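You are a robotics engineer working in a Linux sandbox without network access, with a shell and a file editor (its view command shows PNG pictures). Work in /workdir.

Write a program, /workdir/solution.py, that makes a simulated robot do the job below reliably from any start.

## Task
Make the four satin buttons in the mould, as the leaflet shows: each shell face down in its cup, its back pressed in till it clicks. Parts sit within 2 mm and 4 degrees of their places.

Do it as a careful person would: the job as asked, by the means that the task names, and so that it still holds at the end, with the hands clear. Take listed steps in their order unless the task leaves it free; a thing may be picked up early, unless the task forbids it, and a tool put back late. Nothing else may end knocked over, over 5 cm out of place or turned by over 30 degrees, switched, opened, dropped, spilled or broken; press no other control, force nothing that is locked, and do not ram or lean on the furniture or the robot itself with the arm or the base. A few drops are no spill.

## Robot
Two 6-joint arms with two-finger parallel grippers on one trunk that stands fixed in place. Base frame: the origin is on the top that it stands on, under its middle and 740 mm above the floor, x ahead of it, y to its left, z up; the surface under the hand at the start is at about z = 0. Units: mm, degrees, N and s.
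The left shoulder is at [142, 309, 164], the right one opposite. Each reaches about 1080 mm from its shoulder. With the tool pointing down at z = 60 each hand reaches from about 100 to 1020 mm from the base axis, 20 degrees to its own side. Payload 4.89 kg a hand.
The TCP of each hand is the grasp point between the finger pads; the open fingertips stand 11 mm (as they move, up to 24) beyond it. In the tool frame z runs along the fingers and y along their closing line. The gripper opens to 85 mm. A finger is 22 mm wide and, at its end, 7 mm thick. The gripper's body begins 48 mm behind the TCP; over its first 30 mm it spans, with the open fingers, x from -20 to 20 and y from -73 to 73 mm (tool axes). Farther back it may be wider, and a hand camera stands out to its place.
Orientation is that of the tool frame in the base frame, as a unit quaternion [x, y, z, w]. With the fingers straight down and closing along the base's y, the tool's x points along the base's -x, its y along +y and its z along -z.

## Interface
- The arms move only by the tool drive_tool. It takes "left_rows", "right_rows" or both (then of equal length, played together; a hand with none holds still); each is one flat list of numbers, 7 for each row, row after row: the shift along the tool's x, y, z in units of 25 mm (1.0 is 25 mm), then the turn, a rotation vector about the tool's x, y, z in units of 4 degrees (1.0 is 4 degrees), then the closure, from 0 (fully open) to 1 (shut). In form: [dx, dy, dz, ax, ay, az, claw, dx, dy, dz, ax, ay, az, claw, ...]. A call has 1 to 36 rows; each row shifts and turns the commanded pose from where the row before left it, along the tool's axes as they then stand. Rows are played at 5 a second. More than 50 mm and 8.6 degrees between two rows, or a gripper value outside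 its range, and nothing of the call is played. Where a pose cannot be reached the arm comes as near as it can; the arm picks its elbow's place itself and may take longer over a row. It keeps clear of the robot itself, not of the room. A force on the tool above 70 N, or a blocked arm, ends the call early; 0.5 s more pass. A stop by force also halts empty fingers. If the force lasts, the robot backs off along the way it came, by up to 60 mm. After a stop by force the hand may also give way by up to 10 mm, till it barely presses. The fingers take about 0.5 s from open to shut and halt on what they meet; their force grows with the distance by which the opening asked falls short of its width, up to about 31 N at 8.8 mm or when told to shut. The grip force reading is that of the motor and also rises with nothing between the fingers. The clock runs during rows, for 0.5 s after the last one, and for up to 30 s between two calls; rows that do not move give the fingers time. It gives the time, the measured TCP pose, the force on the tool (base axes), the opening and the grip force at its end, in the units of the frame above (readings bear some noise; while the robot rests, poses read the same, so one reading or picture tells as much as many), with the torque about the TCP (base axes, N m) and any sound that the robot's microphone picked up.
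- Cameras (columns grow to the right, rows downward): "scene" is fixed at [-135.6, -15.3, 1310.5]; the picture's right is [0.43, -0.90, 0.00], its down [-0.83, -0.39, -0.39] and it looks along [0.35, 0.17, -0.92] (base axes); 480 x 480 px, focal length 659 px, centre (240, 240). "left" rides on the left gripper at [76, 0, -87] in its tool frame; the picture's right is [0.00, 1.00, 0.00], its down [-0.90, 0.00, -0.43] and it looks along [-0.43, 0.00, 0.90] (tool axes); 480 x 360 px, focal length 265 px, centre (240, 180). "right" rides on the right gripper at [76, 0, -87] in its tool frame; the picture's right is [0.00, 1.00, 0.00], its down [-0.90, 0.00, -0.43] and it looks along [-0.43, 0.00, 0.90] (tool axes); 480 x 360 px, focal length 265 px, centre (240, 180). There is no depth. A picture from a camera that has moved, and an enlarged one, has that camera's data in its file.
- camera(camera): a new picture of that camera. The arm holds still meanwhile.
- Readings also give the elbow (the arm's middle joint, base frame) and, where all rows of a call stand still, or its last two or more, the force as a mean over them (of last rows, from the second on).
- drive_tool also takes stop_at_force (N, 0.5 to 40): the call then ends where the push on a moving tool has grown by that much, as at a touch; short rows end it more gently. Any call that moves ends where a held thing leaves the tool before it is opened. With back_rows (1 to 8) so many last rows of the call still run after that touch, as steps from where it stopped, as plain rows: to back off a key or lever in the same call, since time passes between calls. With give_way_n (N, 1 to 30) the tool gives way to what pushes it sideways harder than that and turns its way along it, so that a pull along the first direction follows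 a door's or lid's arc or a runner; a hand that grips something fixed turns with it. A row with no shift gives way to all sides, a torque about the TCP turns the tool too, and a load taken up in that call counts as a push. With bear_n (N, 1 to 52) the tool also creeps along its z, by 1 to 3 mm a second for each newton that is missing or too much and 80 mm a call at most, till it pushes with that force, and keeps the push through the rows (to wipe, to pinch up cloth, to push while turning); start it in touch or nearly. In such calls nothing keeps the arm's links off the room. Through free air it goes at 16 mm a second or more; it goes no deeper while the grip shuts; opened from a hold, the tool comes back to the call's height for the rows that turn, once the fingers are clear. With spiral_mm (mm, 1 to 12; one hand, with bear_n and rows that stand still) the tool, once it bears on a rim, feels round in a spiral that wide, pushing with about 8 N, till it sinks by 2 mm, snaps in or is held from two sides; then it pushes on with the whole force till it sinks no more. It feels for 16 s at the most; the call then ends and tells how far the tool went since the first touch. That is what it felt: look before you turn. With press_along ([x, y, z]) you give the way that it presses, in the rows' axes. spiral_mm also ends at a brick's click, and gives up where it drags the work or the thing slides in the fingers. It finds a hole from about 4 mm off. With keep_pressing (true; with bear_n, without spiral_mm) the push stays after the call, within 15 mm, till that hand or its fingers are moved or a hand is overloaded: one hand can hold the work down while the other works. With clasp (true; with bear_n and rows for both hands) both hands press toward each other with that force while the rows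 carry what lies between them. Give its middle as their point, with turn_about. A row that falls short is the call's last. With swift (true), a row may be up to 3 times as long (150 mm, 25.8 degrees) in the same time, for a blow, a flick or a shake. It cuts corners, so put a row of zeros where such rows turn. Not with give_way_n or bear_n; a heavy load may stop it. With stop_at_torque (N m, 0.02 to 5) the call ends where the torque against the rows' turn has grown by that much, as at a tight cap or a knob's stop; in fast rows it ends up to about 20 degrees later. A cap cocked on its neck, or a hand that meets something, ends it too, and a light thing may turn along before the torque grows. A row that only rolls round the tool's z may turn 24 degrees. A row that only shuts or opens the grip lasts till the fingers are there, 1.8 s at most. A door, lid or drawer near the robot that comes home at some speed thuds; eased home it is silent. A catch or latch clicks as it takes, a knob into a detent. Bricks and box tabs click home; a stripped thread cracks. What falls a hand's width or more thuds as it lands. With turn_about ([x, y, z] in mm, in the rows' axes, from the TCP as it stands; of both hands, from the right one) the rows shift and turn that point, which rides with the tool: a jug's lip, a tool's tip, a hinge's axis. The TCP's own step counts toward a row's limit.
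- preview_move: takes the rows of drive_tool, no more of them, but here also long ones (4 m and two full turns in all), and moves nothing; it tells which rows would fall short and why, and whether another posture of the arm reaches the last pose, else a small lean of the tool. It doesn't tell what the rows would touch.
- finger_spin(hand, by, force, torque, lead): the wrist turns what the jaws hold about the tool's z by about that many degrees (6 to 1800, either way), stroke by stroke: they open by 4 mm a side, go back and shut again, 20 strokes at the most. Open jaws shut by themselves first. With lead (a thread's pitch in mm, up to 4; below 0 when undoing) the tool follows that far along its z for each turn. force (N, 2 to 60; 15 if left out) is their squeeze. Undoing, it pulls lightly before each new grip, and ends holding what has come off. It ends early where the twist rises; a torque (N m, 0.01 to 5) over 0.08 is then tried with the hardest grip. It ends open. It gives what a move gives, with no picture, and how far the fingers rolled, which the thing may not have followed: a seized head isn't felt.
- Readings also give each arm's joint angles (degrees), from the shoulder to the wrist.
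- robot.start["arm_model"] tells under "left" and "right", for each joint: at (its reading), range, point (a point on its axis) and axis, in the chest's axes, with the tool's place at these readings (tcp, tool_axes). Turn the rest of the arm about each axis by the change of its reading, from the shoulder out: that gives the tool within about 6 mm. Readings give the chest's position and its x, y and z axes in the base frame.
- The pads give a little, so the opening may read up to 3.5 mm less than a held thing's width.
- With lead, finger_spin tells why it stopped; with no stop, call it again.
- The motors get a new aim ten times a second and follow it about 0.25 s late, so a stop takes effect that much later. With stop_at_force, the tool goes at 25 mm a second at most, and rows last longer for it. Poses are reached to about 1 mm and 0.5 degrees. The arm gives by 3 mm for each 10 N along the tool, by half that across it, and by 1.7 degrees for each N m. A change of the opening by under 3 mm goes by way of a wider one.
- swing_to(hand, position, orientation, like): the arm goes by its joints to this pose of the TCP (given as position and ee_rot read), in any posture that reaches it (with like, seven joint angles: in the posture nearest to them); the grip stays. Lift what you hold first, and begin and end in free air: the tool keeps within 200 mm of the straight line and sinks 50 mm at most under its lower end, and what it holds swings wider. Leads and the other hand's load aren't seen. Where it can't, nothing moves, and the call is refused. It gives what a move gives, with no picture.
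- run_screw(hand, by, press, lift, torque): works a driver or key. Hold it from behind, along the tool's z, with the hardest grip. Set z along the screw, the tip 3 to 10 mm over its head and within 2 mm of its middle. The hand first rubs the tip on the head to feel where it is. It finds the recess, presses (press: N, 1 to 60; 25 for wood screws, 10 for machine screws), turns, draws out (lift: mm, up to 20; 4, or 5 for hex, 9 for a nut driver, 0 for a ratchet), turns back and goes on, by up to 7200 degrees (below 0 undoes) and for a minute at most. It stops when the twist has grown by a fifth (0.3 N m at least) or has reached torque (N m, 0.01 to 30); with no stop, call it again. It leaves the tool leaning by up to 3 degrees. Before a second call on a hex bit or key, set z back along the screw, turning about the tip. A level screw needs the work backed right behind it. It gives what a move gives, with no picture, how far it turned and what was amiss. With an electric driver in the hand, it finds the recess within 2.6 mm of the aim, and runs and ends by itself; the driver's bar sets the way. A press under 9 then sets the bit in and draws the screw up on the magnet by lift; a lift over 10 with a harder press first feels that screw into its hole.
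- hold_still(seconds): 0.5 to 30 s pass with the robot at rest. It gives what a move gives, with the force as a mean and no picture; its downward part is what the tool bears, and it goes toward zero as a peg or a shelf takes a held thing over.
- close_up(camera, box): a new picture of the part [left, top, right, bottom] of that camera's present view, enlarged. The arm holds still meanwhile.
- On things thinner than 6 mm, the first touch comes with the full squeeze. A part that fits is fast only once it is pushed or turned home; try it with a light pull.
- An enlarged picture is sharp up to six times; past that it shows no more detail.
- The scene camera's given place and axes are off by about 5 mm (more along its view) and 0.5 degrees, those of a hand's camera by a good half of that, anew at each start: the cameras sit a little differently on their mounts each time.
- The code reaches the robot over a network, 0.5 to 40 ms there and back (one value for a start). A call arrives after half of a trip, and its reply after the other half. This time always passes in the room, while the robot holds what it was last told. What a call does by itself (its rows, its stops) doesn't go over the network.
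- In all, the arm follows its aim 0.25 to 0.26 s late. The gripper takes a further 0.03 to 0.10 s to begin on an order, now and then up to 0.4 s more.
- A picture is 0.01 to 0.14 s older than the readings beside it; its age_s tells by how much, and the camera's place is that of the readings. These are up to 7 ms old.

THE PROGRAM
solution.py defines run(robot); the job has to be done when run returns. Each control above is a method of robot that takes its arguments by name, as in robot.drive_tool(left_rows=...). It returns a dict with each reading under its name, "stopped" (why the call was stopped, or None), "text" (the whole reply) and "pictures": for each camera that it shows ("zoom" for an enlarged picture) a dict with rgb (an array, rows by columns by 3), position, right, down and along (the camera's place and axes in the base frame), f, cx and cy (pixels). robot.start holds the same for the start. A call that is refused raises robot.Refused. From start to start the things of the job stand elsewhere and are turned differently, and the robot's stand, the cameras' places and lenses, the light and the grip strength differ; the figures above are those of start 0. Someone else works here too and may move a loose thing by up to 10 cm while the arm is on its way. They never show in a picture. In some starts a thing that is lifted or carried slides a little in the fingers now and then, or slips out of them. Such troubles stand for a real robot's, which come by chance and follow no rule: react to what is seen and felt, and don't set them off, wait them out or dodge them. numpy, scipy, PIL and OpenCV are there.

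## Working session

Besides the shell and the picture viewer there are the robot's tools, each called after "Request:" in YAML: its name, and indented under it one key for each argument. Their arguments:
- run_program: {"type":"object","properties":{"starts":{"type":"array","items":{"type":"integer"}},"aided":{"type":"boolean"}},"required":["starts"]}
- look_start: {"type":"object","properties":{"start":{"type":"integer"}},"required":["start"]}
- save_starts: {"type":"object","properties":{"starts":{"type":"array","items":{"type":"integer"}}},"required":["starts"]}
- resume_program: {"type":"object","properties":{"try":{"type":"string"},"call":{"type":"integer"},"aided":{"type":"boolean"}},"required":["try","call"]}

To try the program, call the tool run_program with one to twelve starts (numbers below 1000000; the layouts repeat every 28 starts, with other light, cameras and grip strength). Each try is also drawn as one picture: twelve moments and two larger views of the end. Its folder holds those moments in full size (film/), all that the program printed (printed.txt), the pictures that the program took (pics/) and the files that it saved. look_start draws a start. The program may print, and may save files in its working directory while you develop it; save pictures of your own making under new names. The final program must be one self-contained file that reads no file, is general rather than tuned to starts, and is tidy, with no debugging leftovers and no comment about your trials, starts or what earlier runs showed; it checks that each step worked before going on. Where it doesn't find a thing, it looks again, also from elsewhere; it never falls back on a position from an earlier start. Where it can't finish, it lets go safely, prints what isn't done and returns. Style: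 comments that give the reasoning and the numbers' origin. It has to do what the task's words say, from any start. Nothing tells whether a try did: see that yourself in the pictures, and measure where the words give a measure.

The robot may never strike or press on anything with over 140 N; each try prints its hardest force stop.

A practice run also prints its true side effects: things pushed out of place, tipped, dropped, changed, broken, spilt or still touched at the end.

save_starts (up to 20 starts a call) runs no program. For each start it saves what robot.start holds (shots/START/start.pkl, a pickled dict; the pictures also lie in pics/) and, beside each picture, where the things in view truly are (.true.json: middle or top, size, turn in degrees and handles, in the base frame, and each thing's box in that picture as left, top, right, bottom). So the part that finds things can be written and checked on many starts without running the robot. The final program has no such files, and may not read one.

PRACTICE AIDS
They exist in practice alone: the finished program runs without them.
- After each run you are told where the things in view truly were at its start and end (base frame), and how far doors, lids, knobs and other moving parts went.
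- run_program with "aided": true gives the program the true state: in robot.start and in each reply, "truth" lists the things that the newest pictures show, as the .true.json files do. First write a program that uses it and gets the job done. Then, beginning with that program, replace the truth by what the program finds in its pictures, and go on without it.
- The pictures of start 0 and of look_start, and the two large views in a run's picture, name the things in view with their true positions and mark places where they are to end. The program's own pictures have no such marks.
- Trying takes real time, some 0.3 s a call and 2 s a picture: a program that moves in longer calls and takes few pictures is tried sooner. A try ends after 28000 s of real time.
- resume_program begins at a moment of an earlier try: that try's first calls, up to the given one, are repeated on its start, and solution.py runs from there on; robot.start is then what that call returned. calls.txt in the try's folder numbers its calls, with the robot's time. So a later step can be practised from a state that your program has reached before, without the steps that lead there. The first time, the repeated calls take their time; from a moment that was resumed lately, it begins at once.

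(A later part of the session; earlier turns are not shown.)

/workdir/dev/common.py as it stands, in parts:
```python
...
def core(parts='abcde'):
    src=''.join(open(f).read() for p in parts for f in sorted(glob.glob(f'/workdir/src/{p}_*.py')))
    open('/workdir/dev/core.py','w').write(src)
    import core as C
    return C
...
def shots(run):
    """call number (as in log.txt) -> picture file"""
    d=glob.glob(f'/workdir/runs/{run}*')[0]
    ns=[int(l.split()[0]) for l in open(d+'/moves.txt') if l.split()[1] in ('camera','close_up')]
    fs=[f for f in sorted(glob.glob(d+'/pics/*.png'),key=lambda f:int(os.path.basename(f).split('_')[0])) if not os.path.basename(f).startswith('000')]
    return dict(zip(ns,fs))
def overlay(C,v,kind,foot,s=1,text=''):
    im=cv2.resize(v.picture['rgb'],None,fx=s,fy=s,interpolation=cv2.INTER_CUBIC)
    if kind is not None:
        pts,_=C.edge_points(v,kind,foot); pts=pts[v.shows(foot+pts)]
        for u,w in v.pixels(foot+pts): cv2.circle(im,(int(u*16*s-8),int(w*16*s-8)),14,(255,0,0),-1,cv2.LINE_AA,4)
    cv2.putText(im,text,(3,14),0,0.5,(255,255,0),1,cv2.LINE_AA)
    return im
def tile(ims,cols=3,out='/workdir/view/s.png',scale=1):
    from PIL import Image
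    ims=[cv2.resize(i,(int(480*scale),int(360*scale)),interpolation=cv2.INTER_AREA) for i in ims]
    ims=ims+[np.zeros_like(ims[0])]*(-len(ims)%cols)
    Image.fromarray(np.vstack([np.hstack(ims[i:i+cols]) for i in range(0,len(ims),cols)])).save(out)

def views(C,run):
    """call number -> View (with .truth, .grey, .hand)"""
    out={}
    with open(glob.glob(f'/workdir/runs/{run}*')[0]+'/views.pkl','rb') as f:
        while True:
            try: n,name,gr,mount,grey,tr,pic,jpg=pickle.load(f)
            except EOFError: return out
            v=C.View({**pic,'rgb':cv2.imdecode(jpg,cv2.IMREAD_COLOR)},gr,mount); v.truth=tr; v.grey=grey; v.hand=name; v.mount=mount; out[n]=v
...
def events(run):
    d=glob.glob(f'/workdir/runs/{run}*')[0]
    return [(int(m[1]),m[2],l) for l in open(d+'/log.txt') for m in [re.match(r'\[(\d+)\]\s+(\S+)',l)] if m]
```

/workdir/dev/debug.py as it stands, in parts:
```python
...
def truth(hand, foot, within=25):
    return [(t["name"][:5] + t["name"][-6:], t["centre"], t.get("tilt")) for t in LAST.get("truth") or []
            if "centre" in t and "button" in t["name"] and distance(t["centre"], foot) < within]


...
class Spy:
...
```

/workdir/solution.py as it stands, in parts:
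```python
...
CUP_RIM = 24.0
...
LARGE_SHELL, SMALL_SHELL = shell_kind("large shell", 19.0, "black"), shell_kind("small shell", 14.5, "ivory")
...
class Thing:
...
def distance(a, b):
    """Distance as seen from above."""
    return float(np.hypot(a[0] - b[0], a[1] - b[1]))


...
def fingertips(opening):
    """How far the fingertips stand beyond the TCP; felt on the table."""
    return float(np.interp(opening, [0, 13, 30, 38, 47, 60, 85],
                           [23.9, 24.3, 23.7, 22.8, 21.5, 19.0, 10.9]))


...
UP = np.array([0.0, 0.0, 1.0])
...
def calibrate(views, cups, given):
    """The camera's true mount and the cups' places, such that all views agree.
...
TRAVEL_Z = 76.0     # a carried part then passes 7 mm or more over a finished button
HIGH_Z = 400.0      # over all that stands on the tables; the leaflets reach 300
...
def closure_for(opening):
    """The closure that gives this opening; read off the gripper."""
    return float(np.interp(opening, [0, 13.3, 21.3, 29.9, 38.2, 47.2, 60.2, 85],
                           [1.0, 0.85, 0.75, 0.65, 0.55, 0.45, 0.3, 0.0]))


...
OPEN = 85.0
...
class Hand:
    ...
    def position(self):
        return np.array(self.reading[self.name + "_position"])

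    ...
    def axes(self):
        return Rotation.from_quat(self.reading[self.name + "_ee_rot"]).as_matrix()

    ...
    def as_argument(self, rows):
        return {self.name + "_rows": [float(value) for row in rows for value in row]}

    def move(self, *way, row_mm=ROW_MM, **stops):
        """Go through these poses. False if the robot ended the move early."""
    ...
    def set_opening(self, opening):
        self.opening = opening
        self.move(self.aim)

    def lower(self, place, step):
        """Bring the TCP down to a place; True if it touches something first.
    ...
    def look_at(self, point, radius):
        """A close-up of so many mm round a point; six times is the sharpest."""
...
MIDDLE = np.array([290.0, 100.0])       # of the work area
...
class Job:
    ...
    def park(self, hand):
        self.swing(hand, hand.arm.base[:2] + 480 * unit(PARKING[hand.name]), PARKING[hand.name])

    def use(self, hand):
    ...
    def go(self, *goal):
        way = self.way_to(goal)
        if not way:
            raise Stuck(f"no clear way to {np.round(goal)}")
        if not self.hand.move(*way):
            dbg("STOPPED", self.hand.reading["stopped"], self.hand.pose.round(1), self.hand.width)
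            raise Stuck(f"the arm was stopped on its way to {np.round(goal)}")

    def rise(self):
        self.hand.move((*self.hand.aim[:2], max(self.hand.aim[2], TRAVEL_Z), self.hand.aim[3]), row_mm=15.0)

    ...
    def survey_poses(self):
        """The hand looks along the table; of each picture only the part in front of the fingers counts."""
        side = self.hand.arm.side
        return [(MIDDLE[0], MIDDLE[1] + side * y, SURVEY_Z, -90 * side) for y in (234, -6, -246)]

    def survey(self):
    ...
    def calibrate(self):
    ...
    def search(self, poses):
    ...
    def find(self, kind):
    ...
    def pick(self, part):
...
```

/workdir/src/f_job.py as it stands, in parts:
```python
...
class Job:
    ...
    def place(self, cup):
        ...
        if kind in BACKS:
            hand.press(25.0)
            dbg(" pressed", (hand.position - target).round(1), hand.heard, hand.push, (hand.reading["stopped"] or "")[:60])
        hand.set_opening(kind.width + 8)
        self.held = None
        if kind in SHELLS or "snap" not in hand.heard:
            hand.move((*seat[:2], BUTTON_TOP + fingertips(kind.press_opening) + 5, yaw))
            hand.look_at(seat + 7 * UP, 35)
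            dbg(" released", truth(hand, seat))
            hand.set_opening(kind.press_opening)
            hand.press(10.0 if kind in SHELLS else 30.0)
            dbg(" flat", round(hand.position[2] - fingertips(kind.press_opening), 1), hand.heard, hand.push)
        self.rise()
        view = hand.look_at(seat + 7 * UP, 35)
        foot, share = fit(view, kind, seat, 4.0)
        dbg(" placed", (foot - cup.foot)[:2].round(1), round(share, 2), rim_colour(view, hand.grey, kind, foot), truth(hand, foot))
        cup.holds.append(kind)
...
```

Request:
run_program:
  starts: [75,76,77,78,79,80,81,82]
  aided: true

```text
start 75: the program ran to its end; ended at 270 s after 286 calls; force stops 0; side effects: none; picture: runs/017_start75/film.png
truly, at the start (base frame, mm): large satin button shell middle [182.0, 79.0, 6.0], turned -91.0 degrees; large satin button shell middle [205.0, 175.0, 6.0], turned -105.0 degrees; small satin button shell middle [308.0, 335.0, 6.0], turned 61.0 degrees; small satin button shell middle [385.0, 64.0, 6.0], turned 76.0 degrees; large button back middle [253.0, -55.0, 7.0], turned 35.0 degrees; large button back middle [379.0, 147.0, 7.0], turned -93.0 degrees; small button back middle [145.0, 1.0, 7.0], turned 149.0 degrees; small button back middle [266.0, 11.0, 7.0], turned -27.0 degrees; leaflet middle [565.0, 119.0, 133.0], turned -103.0 degrees; black ostrich plume middle [448.0, 722.0, 6.0], turned -178.0 degrees; black ostrich plume middle [526.0, 722.0, 6.0], turned 179.0 degrees; gold cuff button middle [595.0, 685.0, 6.0], turned 90.0 degrees; white ostrich plume middle [378.0, 722.0, 6.0], turned 177.0 degrees; flap template middle [300.0, -145.0, 11.0], turned -178.0 degrees; cloth weight middle [480.0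, -265.0, 15.0], turned 90.0 degrees; collar template middle [315.0, -250.0, 11.0], turned 2.0 degrees
truly, at the end (base frame, mm): large satin button shell middle [310.0, 196.0, 24.0], turned -95.0 degrees; large satin button shell middle [310.0, 260.0, 24.0], turned -108.0 degrees; small satin button shell middle [310.0, 84.0, 24.0], turned 63.0 degrees; small satin button shell middle [310.0, 138.0, 24.0], turned 72.0 degrees; large button back middle [310.0, 260.0, 32.0], turned 38.0 degrees; large button back middle [310.0, 196.0, 32.0], turned -98.0 degrees; small button back middle [310.0, 138.0, 32.0], turned 141.0 degrees; small button back middle [310.0, 84.0, 32.0], turned -26.0 degrees; leaflet middle [565.0, 119.0, 133.0], turned -103.0 degrees; flap template middle [300.0, -145.0, 11.0], turned -178.0 degrees; collar template middle [315.0, -250.0, 11.0], turned 2.0 degrees

start 76: the program ran to its end; ended at 285 s after 315 calls; force stops 0; side effects: none; picture: runs/017_start76/film.png
truly, at the start (base frame, mm): large satin button shell middle [403.0, 230.0, 6.0], turned 147.0 degrees; large satin button shell middle [231.0, 54.0, 6.0], turned -105.0 degrees; small satin button shell middle [198.0, 175.0, 6.0], turned -72.0 degrees; small satin button shell middle [131.0, 137.0, 6.0], turned -121.0 degrees; large button back middle [322.0, -91.0, 7.0], turned -64.0 degrees; large button back middle [207.0, -46.0, 7.0], turned 93.0 degrees; small button back middle [155.0, 48.0, 7.0], turned -132.0 degrees; small button back middle [411.0, 133.0, 7.0], turned -56.0 degrees; leaflet middle [546.0, 143.0, 133.0], turned -91.0 degrees; gold cuff button middle [595.0, 585.0, 6.0], turned 90.0 degrees; black ostrich plume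 middle [526.0, 622.0, 6.0], turned 179.0 degrees
truly, at the end (base frame, mm): large satin button shell middle [310.0, 96.0, 24.0], turned 145.0 degrees; large satin button shell middle [310.0, 160.0, 24.0], turned -107.0 degrees; small satin button shell middle [310.0, -16.0, 24.0], turned 116.0 degrees; small satin button shell middle [310.0, 38.0, 24.0], turned -126.0 degrees; large button back middle [310.0, 160.0, 32.0], turned -58.0 degrees; large button back middle [310.0, 96.0, 32.0], turned 95.0 degrees; small button back middle [310.0, 38.0, 32.0], turned -132.0 degrees; small button back middle [310.0, -16.0, 32.0], turned -60.0 degrees; leaflet middle [546.0, 143.0, 133.0], turned -91.0 degrees; flap template middle [300.0, -245.0, 11.0], turned -178.0 degrees

start 77: the program ran to its end; ended at 282 s after 301 calls; force stops 0; side effects: none; picture: runs/017_start77/film.png
truly, at the start (base frame, mm): large satin button shell middle [325.0, 361.0, 6.0], turned 24.0 degrees; large satin button shell middle [226.0, 82.0, 6.0], turned 85.0 degrees; small satin button shell middle [228.0, 261.0, 6.0], turned -31.0 degrees; small satin button shell middle [372.0, 165.0, 6.0], turned -147.0 degrees; large button back middle [163.0, 98.0, 7.0], turned -44.0 degrees; large button back middle [180.0, 183.0, 7.0], turned 21.0 degrees; small button back middle [224.0, -1.0, 7.0], turned -48.0 degrees; small button back middle [380.0, 15.0, 7.0], turned 5.0 degrees; leaflet middle [547.0, 80.0, 133.0], turned -82.0 degrees; white ostrich plume middle [378.0, 672.0, 6.0], turned 177.0 degrees; black ostrich plume middle [448.0, 672.0, 6.0], turned -178.0 degrees; black ostrich plume middle [526.0, 672.0, 6.0], turned 179.0 degrees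; gold cuff button middle [595.0, 635.0, 6.0], turned 90.0 degrees
truly, at the end (base frame, mm): large satin button shell middle [310.0, 210.0, 24.0], turned 18.0 degrees; large satin button shell middle [310.0, 146.0, 24.0], turned 73.0 degrees; small satin button shell middle [310.0, 88.0, 24.0], turned -29.0 degrees; small satin button shell middle [310.0, 34.0, 24.0], turned -148.0 degrees; large button back middle [310.0, 146.0, 32.0], turned -41.0 degrees; large button back middle [310.0, 210.0, 32.0], turned 27.0 degrees; small button back middle [310.0, 34.0, 32.0], turned -51.0 degrees; small button back middle [310.0, 88.0, 32.0], turned 0.0 degrees; leaflet middle [547.0, 80.0, 133.0], turned -82.0 degrees; flap template middle [300.0, -195.0, 11.0], turned -178.0 degrees

start 78: the program ran to its end; ended at 273 s after 288 calls; force stops 0; side effects: none; picture: runs/017_start78/film.png
truly, at the start (base frame, mm): large satin button shell middle [388.0, 160.0, 6.0], turned 34.0 degrees; large satin button shell middle [281.0, -130.0, 6.0], turned -79.0 degrees; small satin button shell middle [302.0, 228.0, 6.0], turned 156.0 degrees; small satin button shell middle [277.0, 367.0, 6.0], turned -18.0 degrees; large button back middle [181.0, 160.0, 7.0], turned 63.0 degrees; large button back middle [360.0, 283.0, 7.0], turned -92.0 degrees; small button back middle [154.0, -35.0, 7.0], turned 152.0 degrees; small button back middle [179.0, 17.0, 7.0], turned -41.0 degrees; leaflet middle [548.0, 86.0, 133.0], turned -96.0 degrees; black ostrich plume middle [448.0, 622.0, 6.0], turned -178.0 degrees; white ostrich plume middle [378.0, 622.0, 6.0], turned 177.0 degrees; black ostrich plume middle [526.0, 622.0, 6.0], turned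 179.0 degrees; gold cuff button middle [595.0, 585.0, 6.0], turned 90.0 degrees; flap template middle [300.0, -245.0, 11.0], turned -178.0 degrees
truly, at the end (base frame, mm): large satin button shell middle [310.0, 96.0, 24.0], turned 35.0 degrees; large satin button shell middle [310.0, 160.0, 24.0], turned -86.0 degrees; small satin button shell middle [310.0, -16.0, 24.0], turned 168.0 degrees; small satin button shell middle [310.0, 38.0, 24.0], turned -21.0 degrees; large button back middle [310.0, 160.0, 32.0], turned 68.0 degrees; large button back middle [310.0, 96.0, 32.0], turned -98.0 degrees; small button back middle [310.0, -16.0, 32.0], turned 154.0 degrees; small button back middle [310.0, 38.0, 32.0], turned -39.0 degrees; leaflet middle [548.0, 86.0, 133.0], turned -96.0 degrees; flap template middle [300.0, -245.0, 11.0], turned -178.0 degrees

start 79: the program ran to its end; ended at 288 s after 303 calls; force stops 0; side effects: none; picture: runs/017_start79/film.png
truly, at the start (base frame, mm): large satin button shell middle [287.0, 333.0, 6.0], turned 147.0 degrees; large satin button shell middle [216.0, 146.0, 6.0], turned 178.0 degrees; small satin button shell middle [280.0, 241.0, 6.0], turned 23.0 degrees; small satin button shell middle [113.0, 187.0, 6.0], turned -170.0 degrees; large button back middle [368.0, -71.0, 7.0], turned -48.0 degrees; large button back middle [275.0, 397.0, 7.0], turned 102.0 degrees; small button back middle [170.0, 17.0, 7.0], turned 147.0 degrees; small button back middle [58.0, 151.0, 7.0], turned 151.0 degrees; leaflet middle [528.0, 76.0, 133.0], turned -94.0 degrees; black ostrich plume middle [526.0, 622.0, 6.0], turned 179.0 degrees; gold cuff button middle [595.0, 585.0, 6.0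], turned 90.0 degrees; black ostrich plume middle [448.0, 622.0, 6.0], turned -178.0 degrees; white ostrich plume middle [378.0, 622.0, 6.0], turned 177.0 degrees; leaflet middle [691.0, 880.0, 149.0], turned -90.0 degrees; flap template middle [300.0, -245.0, 11.0], turned -178.0 degrees
truly, at the end (base frame, mm): large satin button shell middle [310.0, 96.0, 24.0], turned 148.0 degrees; large satin button shell middle [310.0, 160.0, 24.0], turned 168.0 degrees; small satin button shell middle [310.0, 38.0, 24.0], turned 24.0 degrees; small satin button shell middle [310.0, -16.0, 24.0], turned -170.0 degrees; large button back middle [310.0, 96.0, 32.0], turned -37.0 degrees; large button back middle [310.0, 160.0, 32.0], turned 104.0 degrees; small button back middle [310.0, 38.0, 32.0], turned 150.0 degrees; small button back middle [310.0, -16.0, 32.0], turned 147.0 degrees; leaflet middle [528.0, 76.0, 133.0], turned -94.0 degrees; flap template middle [300.0, -245.0, 11.0], turned -178.0 degrees

start 80: the program ran to its end; ended at 298 s after 304 calls; force stops 0; side effects: none; picture: runs/017_start80/film.png
truly, at the start (base frame, mm): large satin button shell middle [336.0, 373.0, 6.0], turned -8.0 degrees; large satin button shell middle [207.0, 145.0, 6.0], turned -34.0 degrees; small satin button shell middle [308.0, 475.0, 6.0], turned 133.0 degrees; small satin button shell middle [171.0, 253.0, 6.0], turned 106.0 degrees; large button back middle [258.0, -52.0, 7.0], turned 173.0 degrees; large button back middle [371.0, 238.0, 7.0], turned 110.0 degrees; small button back middle [198.0, 46.0, 7.0], turned -37.0 degrees; small button back middle [139.0, -36.0, 7.0], turned -165.0 degrees; leaflet middle [563.0,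 160.0, 133.0], turned -83.0 degrees; white ostrich plume middle [378.0, 722.0, 6.0], turned 177.0 degrees; black ostrich plume middle [448.0, 722.0, 6.0], turned -178.0 degrees; flap template middle [300.0, -145.0, 11.0], turned -178.0 degrees; black ostrich plume middle [526.0, 722.0, 6.0], turned 179.0 degrees; cloth weight middle [480.0, -265.0, 15.0], turned 90.0 degrees; gold cuff button middle [595.0, 685.0, 6.0], turned 90.0 degrees
truly, at the end (base frame, mm): large satin button shell middle [310.0, 260.0, 24.0], turned -5.0 degrees; large satin button shell middle [310.0, 196.0, 24.0], turned -38.0 degrees; small satin button shell middle [310.0, 84.0, 24.0], turned 128.0 degrees; small satin button shell middle [310.0, 138.0, 24.0], turned 105.0 degrees; large button back middle [310.0, 260.0, 32.0], turned 174.0 degrees; large button back middle [310.0, 196.0, 32.0], turned 115.0 degrees; small button back middle [310.0, 138.0, 32.0], turned -30.0 degrees; small button back middle [310.0, 84.0, 32.0], turned -167.0 degrees; leaflet middle [563.0, 160.0, 133.0], turned -83.0 degrees; leaflet middle [624.0, -535.0, 133.0], turned -90.0 degrees; flap template middle [300.0, -145.0, 11.0], turned -178.0 degrees; cloth weight middle [480.0, -490.0, 15.0], turned 90.0 degrees; cloth weight middle [480.0, -415.0, 15.0], turned 90.0 degrees; cloth weight middle [480.0, -340.0, 15.0], turned 90.0 degrees; collar template middle [315.0, -250.0, 11.0], turned 2.0 degrees

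start 81: the program ran to its end; ended at 272 s after 288 calls; force stops 0; side effects: none; picture: runs/017_start81/film.png
truly, at the start (base frame, mm): large satin button shell middle [382.0, 201.0, 6.0], turned 31.0 degrees; large satin button shell middle [487.0, -108.0, 6.0], turned -169.0 degrees; small satin button shell middle [392.0, -59.0, 6.0], turned -68.0 degrees; small satin button shell middle [158.0, -130.0, 6.0], turned -101.0 degrees; large button back middle [235.0, 122.0, 7.0], turned -44.0 degrees; large button back middle [133.0, -13.0, 7.0], turned -67.0 degrees; small button back middle [202.0, 60.0, 7.0], turned 94.0 degrees; small button back middle [212.0, -8.0, 7.0], turned -79.0 degrees; leaflet middle [557.0, 163.0, 133.0], turned -84.0 degrees; gold cuff button middle [595.0, 585.0, 6.0], turned 90.0 degrees; black ostrich plume middle [526.0, 622.0, 6.0], turned 179.0 degrees; cloth weight middle [480.0, -365.0, 15.0], turned 90.0 degrees; black ostrich plume middle [448.0, 622.0, 6.0], turned -178.0 degrees; flap template middle [300.0, -245.0, 11.0], turned -178.0 degrees; white ostrich plume middle [378.0, 622.0, 6.0], turned 177.0 degrees
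truly, at the end (base frame, mm): large satin button shell middle [310.0, 96.0, 24.0], turned 30.0 degrees; large satin button shell middle [310.0, 160.0, 24.0], turned -166.0 degrees; small satin button shell middle [310.0, 38.0, 24.0], turned -71.0 degrees; small satin button shell middle [310.0, -16.0, 24.0], turned -106.0 degrees; large button back middle [310.0, 160.0, 32.0], turned -46.0 degrees; large button back middle [310.0, 96.0, 32.0], turned -70.0 degrees; small button back middle [310.0, -16.0, 32.0], turned 107.0 degrees; small button back middle [310.0, 38.0, 32.0], turned -83.0 degrees; leaflet middle [557.0, 163.0, 133.0], turned -84.0 degrees; flap template middle [300.0, -245.0, 11.0], turned -178.0 degrees

start 82: the program ran to its end; ended at 283 s after 298 calls; force stops 0; side effects: none; picture: runs/017_start82/film.png
truly, at the start (base frame, mm): large satin button shell middle [90.0, 68.0, 6.0], turned -137.0 degrees; large satin button shell middle [155.0, 257.0, 6.0], turned 67.0 degrees; small satin button shell middle [393.0, -91.0, 6.0], turned -162.0 degrees; small satin button shell middle [179.0, -11.0, 6.0], turned -91.0 degrees; large button back middle [217.0, -147.0, 7.0], turned 46.0 degrees; large button back middle [172.0, 105.0, 7.0], turned -30.0 degrees; small button back middle [130.0, -15.0, 7.0], turned -78.0 degrees; small button back middle [133.0, -113.0, 7.0], turned 66.0 degrees; leaflet middle [476.0, 188.0, 133.0], turned -86.0 degrees; cloth weight middle [480.0, -365.0, 15.0], turned 90.0 degrees; flap template middle [300.0, -245.0, 11.0], turned -178.0 degrees; cloth weight middle [480.0, -440.0, 15.0], turned 90.0 degrees; collar template middle [315.0, -350.0, 11.0], turned 2.0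 degrees; cloth weight middle [480.0, -515.0, 15.0], turned 90.0 degrees; gold cuff button middle [595.0, 585.0, 6.0], turned 90.0 degrees; cloth weight middle [480.0, -590.0, 15.0], turned 90.0 degrees
truly, at the end (base frame, mm): large satin button shell middle [310.0, 96.0, 24.0], turned -141.0 degrees; large satin button shell middle [310.0, 160.0, 24.0], turned 65.0 degrees; small satin button shell middle [310.0, 38.0, 24.0], turned -157.0 degrees; small satin button shell middle [310.0, -16.0, 24.0], turned -90.0 degrees; large button back middle [310.0, 160.0, 32.0], turned 50.0 degrees; large button back middle [310.0, 96.0, 32.0], turned -28.0 degrees; small button back middle [310.0, -16.0, 32.0], turned -81.0 degrees; small button back middle [310.0, 38.0, 32.0], turned 61.0 degrees; leaflet middle [476.0, 188.0, 133.0], turned -86.0 degrees; flap template middle [300.0, -245.0, 11.0], turned -178.0 degrees
```

```bash
cd /workdir; cat > dev/stat.py <<'E'
from common import *
import ast
pat=sys.argv[1]
rel=[];pl=[];dn={'s':[],'b':[]};fl=[];holds={}
for d in sorted(glob.glob(f'/workdir/runs/{pat}*')):
    if not os.path.exists(d+'/log.txt'): continue
    run=os.path.basename(d); kind=None; snaps=0; notes=[]
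    for n,ev,l in events(run):
        nums=lambda t:[float(x) for x in re.findall(r'-?\d+\.?\d*',t)]
        if ev=='pick': kind=' '.join(l.split()[2:4]); 
        if ev=='pick' and 'left' in l: notes.append(l.strip()[:100])
        if ev=='released' and kind.endswith('shell'): rel.append(nums(l)[-1])
        if ev=='placed':
            t=ast.literal_eval(l[l.index('[(',5):]) if '[(' in l else []
            pl.append((kind,max([x[2] for x in t],default=-1),np.hypot(*nums(l)[1:3]),nums(l)[3]))
        if ev=='down': dn[kind[6]].append(nums(l)[1:4])
        if ev=='flat': fl.append(nums(l)[1])
        if ev=='hold' and 'true' in l:
            t=nums(l[l.index('true'):]); holds.setdefault((kind,l.split()[2]),[]).append(t+nums(l[l.index('fit'):])[:4])
            if np.abs(t[:3]).max()>1.8 or t[3]>5: notes.append(l.strip()[:170])
        if ev in('TROUBLE','STOPPED'): notes.append(l.strip()[:200])
    snaps=open(d+'/moves.txt').read().count('snap')
    print(run,'snaps',snaps, open(d+'/printed.txt').read()[:200].replace('\n',' | '))
    for x in notes: print('    ',x)
if len(sys.argv)>2:
    print('shell tilt on release',np.bincount(np.int_(rel)))
    for k in sorted({p[0] for p in pl}):
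        a=np.array([p[1:] for p in pl if p[0]==k]); print(k,'tilt',np.bincount(np.int_(a[:,0])+1)[1:],'offset max',a[:,1].max().round(2),'share min',a[:,2].min())
    for k,a in dn.items(): a=np.array(a); print('down',k,'xy rms',np.sqrt((a[:,:2]**2).sum(1).mean()).round(2),'max',np.hypot(*a[:,:2].T).max().round(1),'z',np.sort(a[:,2]))
    print('flat',np.sort(fl))
    for k,a in sorted(holds.items()): a=np.array(a); print(k,'mean',a.mean(0).round(1),'sd',a.std(0).round(1))
E
cd dev; python3 stat.py 017 v
```

```text
017_start75 snaps 4 
017_start76 snaps 4 
     [118] STOPPED stopped in row 6 (right hand): the held thing left the tool; the commanded pose is now the measured one [311.6  36.3  75.3  31.5] 0.1
     [118] TROUBLE the arm was stopped on its way to [310.  38.  76.  31.] [311.6  36.3  75.3  31.5] 0.1 stopped in row 6 (right hand): the held thing left the tool; the commanded pose is now the measured 
017_start77 snaps 4 
     [40] TROUBLE a large shell is no longer where it was [224.6  80.   76.3 117.2] 51.1 None
017_start78 snaps 4 
017_start79 snaps 4 
     [84]  hold grip [ 0.1  0.  27.3] fit [-0.7 -1.   0. ] 0.45 w 38.3 ('true', [-0.7, 0.2, -1.5], 8)
     [86]  hold lift [ 0.1  0.  27.3] fit [-1.  -0.2  0. ] 0.38 w 38.3 ('true', [-0.6, -0.2, -1.4], 8)
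     [91]  hold cup [ 0.1  0.  27.3] fit [-1.  -0.1  0. ] 0.36 w 38.3 ('true', [-0.1, 0.1, -2.0], 8)
     [172] TROUBLE a large back is no longer where it was [366.6 -71.1  77.1 -13. ] 26.1 None
017_start80 snaps 4 
     [151] pick small shell [306.7 475.4   0. ] left -105 room 13
     [184] pick large back [258.7 -52.3   0. ] left -112 room 41
     [214] pick large back [370.5 238.7   0. ] left 7 room 11
     [244] pick small back [198.2  45.9   0. ] left 10 room 15
     [274] pick small back [139.8 -36.7   0. ] left 27 room 12
017_start81 snaps 4 
017_start82 snaps 4 
shell tilt on release [8 0 2 5 4 8 2 1 1 0 0 0 1]
large back tilt [16] offset max 1.36 share min 0.8
large shell tilt [16] offset max 1.63 share min 0.71
small back tilt [15  0  0  1] offset max 0.85 share min 0.73
small shell tilt [15  0  0  0  0  0  0  0  1] offset max 1.61 share min 0.6
down s xy rms 0.61 max 1.4 z [1.3 1.4 1.5 1.5 1.5 1.6 1.8 1.8 1.8 1.9 1.9 1.9 2.  2.  2.  2.  2.1 2.2
 2.3 2.3 2.3 2.4 2.4 2.4 2.4 2.5 2.7 2.7 2.7 2.8 2.8 2.9]
down b xy rms 0.43 max 0.9 z [-0.7 -0.3 -0.2 -0.2 -0.1 -0.1 -0.1  0.   0.   0.1  0.1  0.1  0.1  0.2
  0.2  0.2  0.3  0.3  0.3  0.3  0.4  0.4  0.4  0.4  0.5  0.6  0.6  0.7
  1.1  1.2  1.3  2.5]
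flat [28.8 28.8 28.8 28.9 28.9 28.9 28.9 28.9 28.9 28.9 29.  29.  29.  29.
 29.  29.  29.  29.  29.  29.  29.  29.  29.1 29.1 29.1 29.1 29.1 29.1
 29.2 29.2 30.9 32. ]
('large back', 'cup') mean [-0.4  0.1  0.2  0.4  1.7  0.3  0.   0.8] sd [0.3 0.3 0.4 0.5 1.2 0.6 0.  0.2]
('large back', 'grip') mean [-0.4 -0.  -0.1  0.4  0.5 -0.   0.   0.9] sd [0.3 0.3 0.2 0.5 0.8 0.1 0.  0.1]
('large back', 'lift') mean [-0.3  0.   0.   0.4  0.4  0.1  0.   0.9] sd [0.4 0.3 0.4 0.5 0.9 0.1 0.  0.1]
('large shell', 'cup') mean [-0.6  0.1 -0.6  2.  -0.3  0.   0.   0.8] sd [0.3 0.2 0.6 2.  0.3 0.1 0.  0.1]
('large shell', 'grip') mean [-0.6  0.  -0.6  1.9 -0.3 -0.   0.   0.8] sd [0.3 0.4 0.2 2.  0.3 0.3 0.  0.1]
('large shell', 'lift') mean [-0.7 -0.  -0.4  2.  -0.3 -0.   0.   0.8] sd [0.5 0.3 0.5 2.  0.3 0.1 0.  0.1]
('small back', 'cup') mean [-0.3 -0.2  0.2  0.3  0.9  0.3  0.   0.9] sd [0.3 0.3 0.4 0.5 0.7 0.6 0.  0.1]
('small back', 'grip') mean [-0.4  0.1  0.   0.3  1.  -0.   0.   1. ] sd [0.3 0.3 0.  0.5 0.4 0.3 0.  0. ]
('small back', 'lift') mean [-0.5 -0.1  0.3  0.3  1.2  0.   0.   1. ] sd [0.3 0.4 0.4 0.5 0.3 0.1 0.  0. ]
('small shell', 'cup') mean [-0.6 -0.  -0.5  0.8  0.   0.   0.   0.9] sd [0.3 0.3 0.4 1.  0.4 0.1 0.  0. ]
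('small shell', 'grip') mean [-0.7  0.2 -0.5  0.9 -0.1  0.   0.   0.9] sd [0.4 0.3 0.  1.2 0.4 0.1 0.  0. ]
('small shell', 'lift') mean [-0.4  0.1 -0.2  0.9 -0.1  0.   0.   0.9] sd [0.5 0.3 0.4 1.2 0.4 0.1 0.  0. ]
```

```bash
cd /workdir; grep -A32 "^\[10[0-9]\] pick small" runs/017_start76/log.txt | cut -c1-330 | head -34; echo; grep -B3 -A2 "flat 3[0-9]" runs/017_*/log.txt | cut -c1-250; grep -A4 TROUBLE runs/017_start7[79]/log.txt | cut -c1-400
```

```text
[102] pick small shell [198.6 173.9   0. ] right 34 room 36
[105]  seen ('small shell', array([197.3, 174.2,   0. ])) [('small shell', [198.0, 175.0, 6.0], 0)]
[107]  seen ('small shell', array([197.1, 174.3,   0. ])) [('small shell', [198.0, 175.0, 6.0], 0)]
[113]  hold grip [ 0.6 -0.  29.2] fit [-0.7  0.2 -0. ] 0.9 w 28.8 ('true', [-1.2, 0.1, -0.5], 4)
[115]  hold lift [ 0.6 -0.  29.2] fit [-0.7  0.2 -0. ] 0.9 w 28.8 ('true', [-0.7, 0.2, -0.7], 4)
[118] STOPPED stopped in row 6 (right hand): the held thing left the tool; the commanded pose is now the measured one [311.6  36.3  75.3  31.5] 0.1
[118] TROUBLE the arm was stopped on its way to [310.  38.  76.  31.] [311.6  36.3  75.3  31.5] 0.1 stopped in row 6 (right hand): the held thing left the tool; the commanded pose is now the measured one
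[122] NEAR [('large shell', [310.0, 96.0, 24.0], 0), ('large shell', [310.0, 160.0, 24.0], 0), ('small shell', [222.0, 74.0, 6.0], 0), ('largen back', [322.0, -91.0, 7.0], 0), ('largen back', [207.0, -46.0, 7.0], 0), ('smalln back', [155.0, 48.0, 7.0], 0), ('smalln back', [411.0, 133.0, 7.0], 0)]
[123] pick small shell [131.4 135.9   0. ] right 39 room 20
[126]  seen ('small shell', array([130.1, 136.2,   0. ])) [('small shell', [131.0, 137.0, 6.0], 0)]
[128]  seen ('small shell', array([130. , 136.2,   0. ])) [('small shell', [131.0, 137.0, 6.0], 0)]
[134]  hold grip [-0.4  0.  27.6] fit [ 0.   0.1 -0. ] 0.95 w 29.1 ('true', [-0.7, 0.0, -0.5], 0)
[136]  hold lift [-0.4  0.  27.6] fit [ 0.1  0.1 -0. ] 0.87 w 29.1 ('true', [0.0, 0.1, 0.2], 0)
[141]  hold cup [-0.4  0.  27.6] fit [-0.   0.1  0. ] 0.94 w 29.1 ('true', [-0.6, 0.4, -0.4], 0)
[147]  down [-0.1  0.5  2.3]  0.5 stopped in row 3 (right hand): the force on the tool changed
[150]  released [('small shell', [310.0, 39.0, 24.0], 5)]
[152]  flat 29.0  1.1
[154]  placed [-0.7 -0.1] 0.73 ivory [('small shell', [310.0, 38.0, 24.0], 0)]
[158] spot [222.  74.] ('small shell', array([222.7,  72.4,   0. ]))
[159] pick small shell [222.7  72.4   0. ] right 87 room 14
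[162]  seen ('small shell', array([222.3,  72.8,   0. ])) [('small shell', [222.0, 74.0, 6.0], 0)]
[164]  seen ('small shell', array([222.3,  72.8,   0. ])) [('small shell', [222.0, 74.0, 6.0], 0)]
[171]  hold grip [ 1.  -0.  27.4] fit [-0.5  0.1  0. ] 0.91 w 28.5 ('true', [-1.1, 0.1, -0.5], 0)
[173]  hold lift [ 1.  -0.  27.4] fit [-0.4  0.1  0. ] 0.96 w 28.5 ('true', [-0.8, 0.3, -0.2], 0)
[178]  hold cup [ 1.  -0.  27.4] fit [-0.4  0.1  0. ] 0.84 w 28.5 ('true', [-0.7, 0.0, -0.9], 0)
[184]  down [0.6 0.3 2.5]  0.2 stopped in row 2 (right hand): the force on the tool changed
[187]  released [('small shell', [310.0, -16.0, 24.0], 3)]
[189]  flat 28.8  1.9
[191]  placed [ 0.  -0.4] 0.6 ivory [('small shell', [310.0, -16.0, 24.0], 0)]
[192] pick large back [322.7 -91.5   0. ] right 93 room 14
[195]  seen ('large back', array([322.3, -91.5,   0. ])) [('largen back', [322.0, -91.0, 7.0], 0)]
[197]  seen ('large back', array([322.3, -91.6,   0. ])) [('largen back', [322.0, -91.0, 7.0], 0)]
[203]  hold grip [ 0.3 -0.  29.8] fit [ 0. -0.  0.] 0.92 w 12.0 ('true', [-0.6, -0.1, -0.0], 0)

runs/017_start77/log.txt-[132]  hold cup [-0.3 -0.  27.9] fit [0.1 0.2 0. ] 0.87 w 28.9 ('true', [-0.4, -0.2, 0.2], 2)
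runs/017_start77/log.txt-[138]  down [-0.1  0.2  1.9]  0.5 stopped in row 2 (right hand): the force on the tool changed
runs/017_start77/log.txt-[141]  released [('small shell', [310.0, 92.0, 25.0], 12)]
runs/017_start77/log.txt:[143]  flat 32.0  1.5
runs/017_start77/log.txt-[145]  placed [-0.2  1.6] 0.64 ivory [('small shell', [310.0, 90.0, 25.0], 8)]
runs/017_start77/log.txt-[146] pick small shell [369.1 164.4   0. ] right 185 room 10
--
runs/017_start81/log.txt-[87]  hold cup [ 0.1  0.  27.3] fit [-0.4 -0.  -0. ] 0.97 w 37.8 ('true', [-0.8, -0.0, -0.3], 0)
runs/017_start81/log.txt-[93]  down [0.1 0.2 1.8]  0.9 stopped in row 2 (right hand): the force on the tool changed
runs/017_start81/log.txt-[96]  released [('large shell', [309.0, 94.0, 25.0], 7)]
runs/017_start81/log.txt:[98]  flat 30.9  0.1
runs/017_start81/log.txt-[100]  placed [ 0.1 -0.5] 0.83 black [('large shell', [310.0, 96.0, 24.0], 0)]
runs/017_start81/log.txt-[101] pick small shell [393.  -59.4   0. ] right 151 room 28
runs/017_start77/log.txt:[40] TROUBLE a large shell is no longer where it was [224.6  80.   76.3 117.2] 51.1 None
runs/017_start77/log.txt-[44] NEAR [('large shell', [248.0, 149.0, 6.0], 0), ('small shell', [228.0, 261.0, 6.0], 0), ('small shell', [372.0, 165.0, 6.0], 0), ('largen back', [163.0, 98.0, 7.0], 0), ('largen back', [180.0, 183.0, 7.0], 0), ('smalln back', [224.0, -1.0, 7.0], 0)]
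runs/017_start77/log.txt-[45] pick large shell [320.4 359.2   0. ] right 122 room 53
runs/017_start77/log.txt-[48]  seen ('large shell', array([324.9, 360.2,   0. ])) [('large shell', [325.0, 361.0, 6.0], 0)]
runs/017_start77/log.txt-[50]  seen ('large shell', array([325.2, 360.1,   0. ])) [('large shell', [325.0, 361.0, 6.0], 0)]
--
runs/017_start79/log.txt:[172] TROUBLE a large back is no longer where it was [366.6 -71.1  77.1 -13. ] 26.1 None
runs/017_start79/log.txt-[176] NEAR [('large shell', [310.0, 96.0, 24.0], 0), ('small shell', [310.0, 38.0, 24.0], 0), ('small shell', [310.0, -16.0, 24.0], 0), ('largen back', [320.0, -108.0, 7.0], 0)]
runs/017_start79/log.txt-[177] pick large back [272.3 397.3   0. ] right -9 room 22
runs/017_start79/log.txt-[180]  seen ('large back', array([274.4, 397.4,   0. ])) [('largen back', [275.0, 397.0, 7.0], 0)]
runs/017_start79/log.txt-[182]  seen ('large back', array([274.3, 397.2,   0. ])) [('largen back', [275.0, 397.0, 7.0], 0)]
```

```bash
cd /workdir; sed -n 131,145p runs/017_start77/moves.txt | cut -c1-120; echo; sed -n 90,100p runs/017_start81/moves.txt | cut -c1-120; echo; sed -n 113,121p runs/017_start76/moves.txt | cut -c1-420; cat > dev/t5.py <<'E'
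from common import *
C=core()
V=views(C,'017_start77'); W=views(C,'017_start76'); X=views(C,'017_start79')
tile([overlay(C,v[n],None,None,1,str(n)) for v,n in [(V,132),(V,141),(V,145),(W,119),(W,122),(X,84)]],cols=3,scale=0.8)
E
cd dev; python3 t5.py
```

```text
131 drive_tool 5 [310.9, 87.8, 59.6] [0.2, 0.0, 0.0] 28.9 29.4 120.2 []
132 close_up 0 None None None None None ['3.16 times; it has an f, cx and cy of its own']
133 drive_tool 3 [310.8, 87.9, 57.6] [-0.1, 0.0, -0.1] 28.9 29.7 121.3 []
134 drive_tool 3 [310.2, 88.5, 54.6] [0.1, 0.3, -0.2] 28.9 29.8 122.5 []
135 drive_tool 3 [310.5, 88.2, 52.5] [0.9, -0.1, 0.5] 28.9 29.8 123.6 []
136 drive_tool 3 [311.8, 88.3, 50.5] [-0.2, 0.2, 0.8] 28.9 29.6 124.7 []
137 drive_tool 3 [310.3, 88.3, 48.8] [-0.4, 0.5, 0.2] 28.9 29.5 125.9 []
138 drive_tool 3 [310.6, 88.2, 47.8] [-1.1, -0.5, 0.5] 28.9 29.8 126.8 ["stopped in row 2 (right hand): the force on the
139 drive_tool 3 [310.6, 88.1, 48.2] [0.9, -1.6, 2.0] 36.8 0.0 128.2 []
140 drive_tool 3 [310.0, 88.4, 58.1] [0.7, 0.5, 0.2] 36.8 0.1 129.3 []
141 close_up 0 None None None None None ['2.90 times; it has an f, cx and cy of its own']
142 drive_tool 3 [310.0, 88.4, 58.1] [-0.2, 0.9, -0.3] 16.8 0.0 130.7 []
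143 drive_tool 14 [310.2, 87.8, 56.2] [-0.6, -0.4, 1.5] 16.8 0.1 133.0 ["stopped in row 9 (right hand): the force on the
144 drive_tool 4 [310.1, 87.6, 75.1] [-0.5, -0.3, -0.9] 16.8 0.2 134.3 []
145 close_up 0 None None None None None ['3.19 times; it has an f, cx and cy of its own']

90 drive_tool 3 [310.5, 96.3, 51.6] [0.6, -0.3, 0.0] 37.8 23.8 85.9 []
91 drive_tool 3 [309.8, 95.9, 50.0] [0.1, 0.5, -0.3] 37.8 23.7 87.0 []
92 drive_tool 3 [310.1, 96.7, 48.1] [-0.3, 1.0, 0.2] 37.8 23.6 88.2 []
93 drive_tool 3 [310.1, 96.6, 47.1] [0.3, -0.5, 0.9] 37.8 23.7 89.2 ["stopped in row 2 (right hand): the force on the to
94 drive_tool 3 [310.1, 96.6, 47.1] [0.5, -0.4, 0.6] 46.1 0.0 90.5 []
95 drive_tool 3 [310.0, 96.4, 58.1] [0.7, 1.3, 0.3] 46.1 0.1 91.6 []
96 close_up 0 None None None None None ['2.71 times; it has an f, cx and cy of its own']
97 drive_tool 3 [310.0, 96.4, 58.0] [0.8, -1.1, -0.2] 26.1 0.0 93.0 []
98 drive_tool 14 [310.2, 96.5, 54.7] [0.0, 0.3, 0.1] 26.1 0.0 95.2 ["stopped in row 8 (right hand): the force on the too
99 drive_tool 4 [309.9, 96.5, 76.1] [0.1, 0.5, -0.3] 26.1 0.1 96.5 []
100 close_up 0 None None None None None ['3.00 times; it has an f, cx and cy of its own']

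113 close_up 0 None None None None None ['2.90 times; it has an f, cx and cy of its own']
114 drive_tool 6 [196.9, 175.0, 76.0] [0.0, 0.4, 0.2] 28.8 42.1 105.6 []
115 close_up 0 None None None None None ['2.90 times; it has an f, cx and cy of its own']
116 preview_move 1 None None None None None ['every row is in reach']
117 preview_move 1 None None None None None ['every row is in reach']
118 drive_tool 6 [311.6, 36.3, 75.3] [0.4, 0.7, -0.3] 0.1 34.8 107.5 ['stopped in row 6 (right hand): the held thing left the tool; the commanded pose is now the measured one']
119 camera 0 None None None None None ['taken']
120 drive_tool 3 [311.6, 36.3, 75.2] [0.1, 0.5, -0.1] 85.1 0.1 109.2 []
121 drive_tool 3 [311.5, 36.2, 76.2] [-0.9, -0.9, -0.6] 85.1 0.0 110.3 []
```

View /workdir/view/s.png

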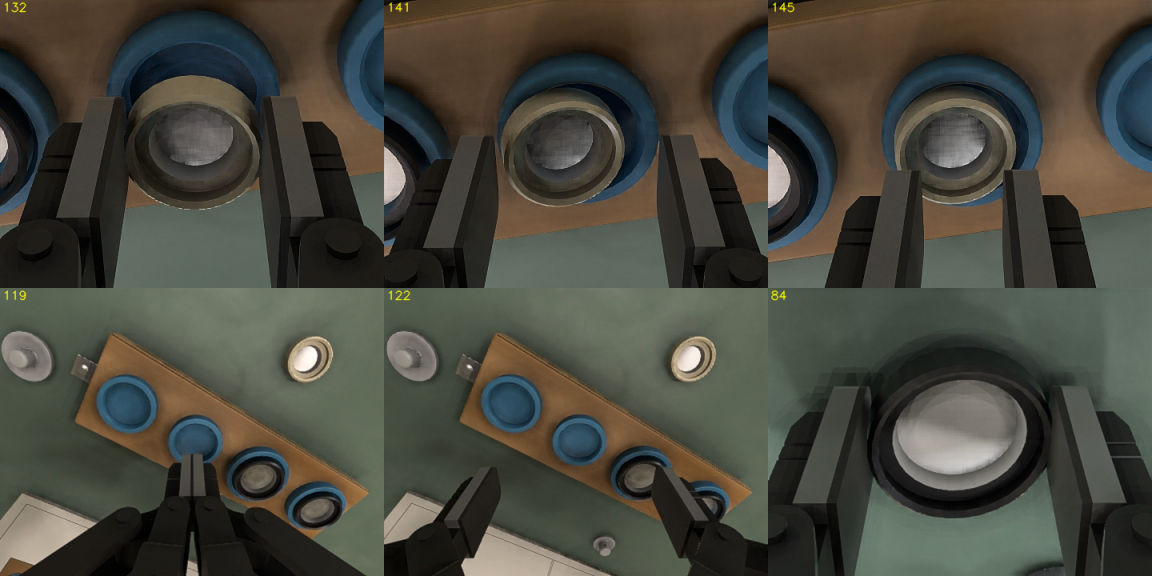

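```bash
cd /workdir; cat > dev/e9.py <<'E'


def run(robot):
    job=Job(Spy(robot)); R,L=job.hands; T=job.table
    for h in job.hands: h.move((*h.aim[:2],HIGH_Z,h.aim[3]))
    job.park(L); job.use(R); job.survey(); job.calibrate(); job.search(job.survey_poses())
    job.measure_hold=lambda w:None
    import dataclasses
    for cup,kind in ((T.cups[2],SMALL_SHELL),(T.cups[1],LARGE_SHELL)):
        part=min((p for p in T.parts if p.kind is kind),key=lambda p:distance(p.foot,MIDDLE-(100,0)))
        home=part.foot.copy()
        for rep in range(4):
          for var in 'ABCDE':
            try:
                object.__setattr__(kind,'tip_height',7.0 if var in 'DE' else 4.0)
                job.pick(part); h=job.hand; yaw=h.aim[3]
                seat=np.append(cup.foot[:2],kind.seat)
                job.go(*seat[:2],TRAVEL_Z,yaw); target=seat-h.axes@job.hold
                h.move((*target[:2],target[2]+11,yaw),row_mm=8.0)
                if var=='B': h.lower(np.append(target[:2],CUP_RIM+1.2+fingertips(kind.width)),2.0)
                else: h.lower(target-3*UP,2.0)
                miss=(h.position-target).round(1); h.look_at(seat+7*UP,35); before=truth(h,seat)
                if var in 'CE':
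                    rows=[[0.]*6+[closure_for(o)] for o in np.linspace(kind.width-8,kind.width+4,5)]
                    h.reading=h.robot.drive_tool(**h.as_argument(rows)); h.opening=kind.width+4
                else: h.set_opening(kind.width+8)
                h.move(h.aim+(0,0,12,0)); h.look_at(seat+7*UP,35); t=truth(h,seat)
                print(kind.name,var,miss,before[0][2],(np.array(t[0][1])-seat).round(1),t[0][2],file=open('res.txt','a'))
                h.set_opening(kind.width+14); h.lower(np.append(t[0][1][:2],40.),4.0); h.move(h.aim+(0,0,.5,0)); h.set_opening(0.)
                z=h.position[2]-18; job.rise(); job.go(*home[:2],TRAVEL_Z,yaw); h.move((*home[:2],z+6,yaw),row_mm=10); h.lower(np.append(home[:2],z-4),3.0)
                h.set_opening(kind.width+14); job.rise(); part=Thing(kind,home.copy()); T.parts.append(part)
            except Exception as e:
                print('trouble',repr(e),file=open('res.txt','a')); job.hand.set_opening(OPEN); job.rise(); T.parts=[p for p in T.parts if p.kind is not kind]; part=job.find(kind); home=part.foot.copy()
E
cat src/[a-f]_*.py dev/debug.py dev/e9.py > solution.py
```

```text
(no output)
```

Request:
run_program:
  starts: [75,81]
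  aided: true

```text
start 75: the program crashed; ended at 126 s after 137 calls; force stops 4, the hardest at 76 N; side effects: none; picture: runs/018_start75/film.png
truly, at the start (base frame, mm): large satin button shell middle [182.0, 79.0, 6.0], turned -91.0 degrees; large satin button shell middle [205.0, 175.0, 6.0], turned -105.0 degrees; small satin button shell middle [308.0, 335.0, 6.0], turned 61.0 degrees; small satin button shell middle [385.0, 64.0, 6.0], turned 76.0 degrees; large button back middle [253.0, -55.0, 7.0], turned 35.0 degrees; large button back middle [379.0, 147.0, 7.0], turned -93.0 degrees; small button back middle [145.0, 1.0, 7.0], turned 149.0 degrees; small button back middle [266.0, 11.0, 7.0], turned -27.0 degrees; leaflet middle [565.0, 119.0, 133.0], turned -103.0 degrees; black ostrich plume middle [448.0, 722.0, 6.0], turned -178.0 degrees; black ostrich plume middle [526.0, 722.0, 6.0], turned 179.0 degrees; gold cuff button middle [595.0, 685.0, 6.0], turned 90.0 degrees; white ostrich plume middle [378.0, 722.0, 6.0], turned 177.0 degrees; flap template middle [300.0, -145.0, 11.0], turned -178.0 degrees; cloth weight middle [480.0, -265.0, 15.0], turned 90.0 degrees; collar template middle [315.0, -250.0, 11.0], turned 2.0 degrees
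truly, at the end (base frame, mm): large satin button shell middle [182.0, 79.0, 6.0], turned -91.0 degrees; large satin button shell middle [205.0, 175.0, 6.0], turned -105.0 degrees; small satin button shell middle [311.0, 138.0, 32.0], turned 61.0 degrees; small satin button shell middle [310.0, 138.0, 24.0], turned 75.0 degrees; large button back middle [379.0, 147.0, 7.0], turned -93.0 degrees; small button back middle [145.0, 1.0, 7.0], turned 149.0 degrees; small button back middle [266.0, 11.0, 7.0], turned -27.0 degrees; leaflet middle [565.0, 119.0, 133.0], turned -103.0 degrees
Traceback (most recent call last):
  File "solution.py", line 1014, in run
    z=h.position[2]-18; job.rise(); job.go(*home[:2],TRAVEL_Z,yaw); h.move((*home[:2],z+6,yaw),row_mm=10); h.lower(np.append(home[:2],z-4),3.0)
                                    ~~~~~~^^^^^^^^^^^^^^^^^^^^^^^^
  File "solution.py", line 721, in go
    raise Stuck(f"the arm was stopped on its way to {np.round(goal)}")
<run_path>.Stuck: the arm was stopped on its way to [309. 334.  76.  92.]

During handling of the above exception, another exception occurred:

Traceback (most recent call last):
  File "solution.py", line 1017, in run
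    print('trouble',repr(e),file=open('res.txt','a')); job.hand.set_opening(OPEN); job.rise(); T.parts=[p for p in T.parts if p.kind is not kind]; part=job.find(kind); home=part.foot.copy()
                                                                                                                                                        ~~~~~~~~^^^^^^
  File "solution.py", line 806, in find
    raise Stuck(f"no {kind.name} was found")
<run_path>.Stuck: no small shell was found

start 81: the program crashed; ended at 195 s after 234 calls; force stops 5, the hardest at 91 N; side effects: none; picture: runs/018_start81/film.png
truly, at the start (base frame, mm): large satin button shell middle [382.0, 201.0, 6.0], turned 31.0 degrees; large satin button shell middle [487.0, -108.0, 6.0], turned -169.0 degrees; small satin button shell middle [392.0, -59.0, 6.0], turned -68.0 degrees; small satin button shell middle [158.0, -130.0, 6.0], turned -101.0 degrees; large button back middle [235.0, 122.0, 7.0], turned -44.0 degrees; large button back middle [133.0, -13.0, 7.0], turned -67.0 degrees; small button back middle [202.0, 60.0, 7.0], turned 94.0 degrees; small button back middle [212.0, -8.0, 7.0], turned -79.0 degrees; leaflet middle [557.0, 163.0, 133.0], turned -84.0 degrees; gold cuff button middle [595.0, 585.0, 6.0], turned 90.0 degrees; black ostrich plume middle [526.0, 622.0, 6.0], turned 179.0 degrees; cloth weight middle [480.0, -365.0, 15.0], turned 90.0 degrees; black ostrich plume middle [448.0, 622.0, 6.0], turned -178.0 degrees; flap template middle [300.0, -245.0, 11.0], turned -178.0 degrees; white ostrich plume middle [378.0, 622.0, 6.0], turned 177.0 degrees
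truly, at the end (base frame, mm): large satin button shell middle [382.0, 201.0, 6.0], turned 31.0 degrees; large satin button shell middle [487.0, -108.0, 6.0], turned -169.0 degrees; small satin button shell middle [310.0, 38.0, 24.0], turned -179.0 degrees; small satin button shell middle [353.0, 1.0, 14.0], turned -52.0 degrees; large button back middle [235.0, 122.0, 7.0], turned -44.0 degrees; large button back middle [133.0, -13.0, 7.0], turned -67.0 degrees; small button back middle [202.0, 60.0, 7.0], turned 94.0 degrees; small button back middle [212.0, -8.0, 7.0], turned -79.0 degrees; leaflet middle [557.0, 163.0, 133.0], turned -84.0 degrees; white ostrich plume middle [378.0, 622.0, 6.0], turned 177.0 degrees
Traceback (most recent call last):
  File "solution.py", line 1014, in run
    z=h.position[2]-18; job.rise(); job.go(*home[:2],TRAVEL_Z,yaw); h.move((*home[:2],z+6,yaw),row_mm=10); h.lower(np.append(home[:2],z-4),3.0)
                                    ~~~~~~^^^^^^^^^^^^^^^^^^^^^^^^
  File "solution.py", line 721, in go
    raise Stuck(f"the arm was stopped on its way to {np.round(goal)}")
<run_path>.Stuck: the arm was stopped on its way to [368. -42.  76.   5.]

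During handling of the above exception, another exception occurred:

Traceback (most recent call last):
  File "solution.py", line 1017, in run
    print('trouble',repr(e),file=open('res.txt','a')); job.hand.set_opening(OPEN); job.rise(); T.parts=[p for p in T.parts if p.kind is not kind]; part=job.find(kind); home=part.foot.copy()
                                                                                                                                                        ~~~~~~~~^^^^^^
  File "solution.py", line 806, in find
    raise Stuck(f"no {kind.name} was found")
<run_path>.Stuck: no small shell was found
```

```bash
cd /workdir; cat runs/018*/res.txt | sort -k1,1 -k3,3 | cut -c1-100
```

```text
small shell A [ 0.1 -0.1  1.8] 0 [0.8 0.2 6. ] 4
small shell A [ 0.2 -0.4  1.5] 2 [-0.   0.1  6. ] 0
small shell B [ 0.6 -0.   9.2] 0 [ 1.   0.1 14. ] 2
small shell B [0.6 0.  8.5] 2 [ 0.8  0.2 14. ] 2
small shell D [-0.1 -0.6 -0.3] 0 [-0.   0.1  6. ] 0
trouble Stuck('the arm was stopped on its way to [ 159. -130.   76.   90.]')
trouble Stuck('the arm was stopped on its way to [309. 334.  76.  92.]')
trouble Stuck('the arm was stopped on its way to [368. -42.  76.   5.]')
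trouble Stuck('the arm was stopped on its way to [386.  63.  76.  43.]')
trouble Stuck('the arm was stopped on its way to [393. -59.  76.  61.]')
trouble Stuck('the fingers met something')
```

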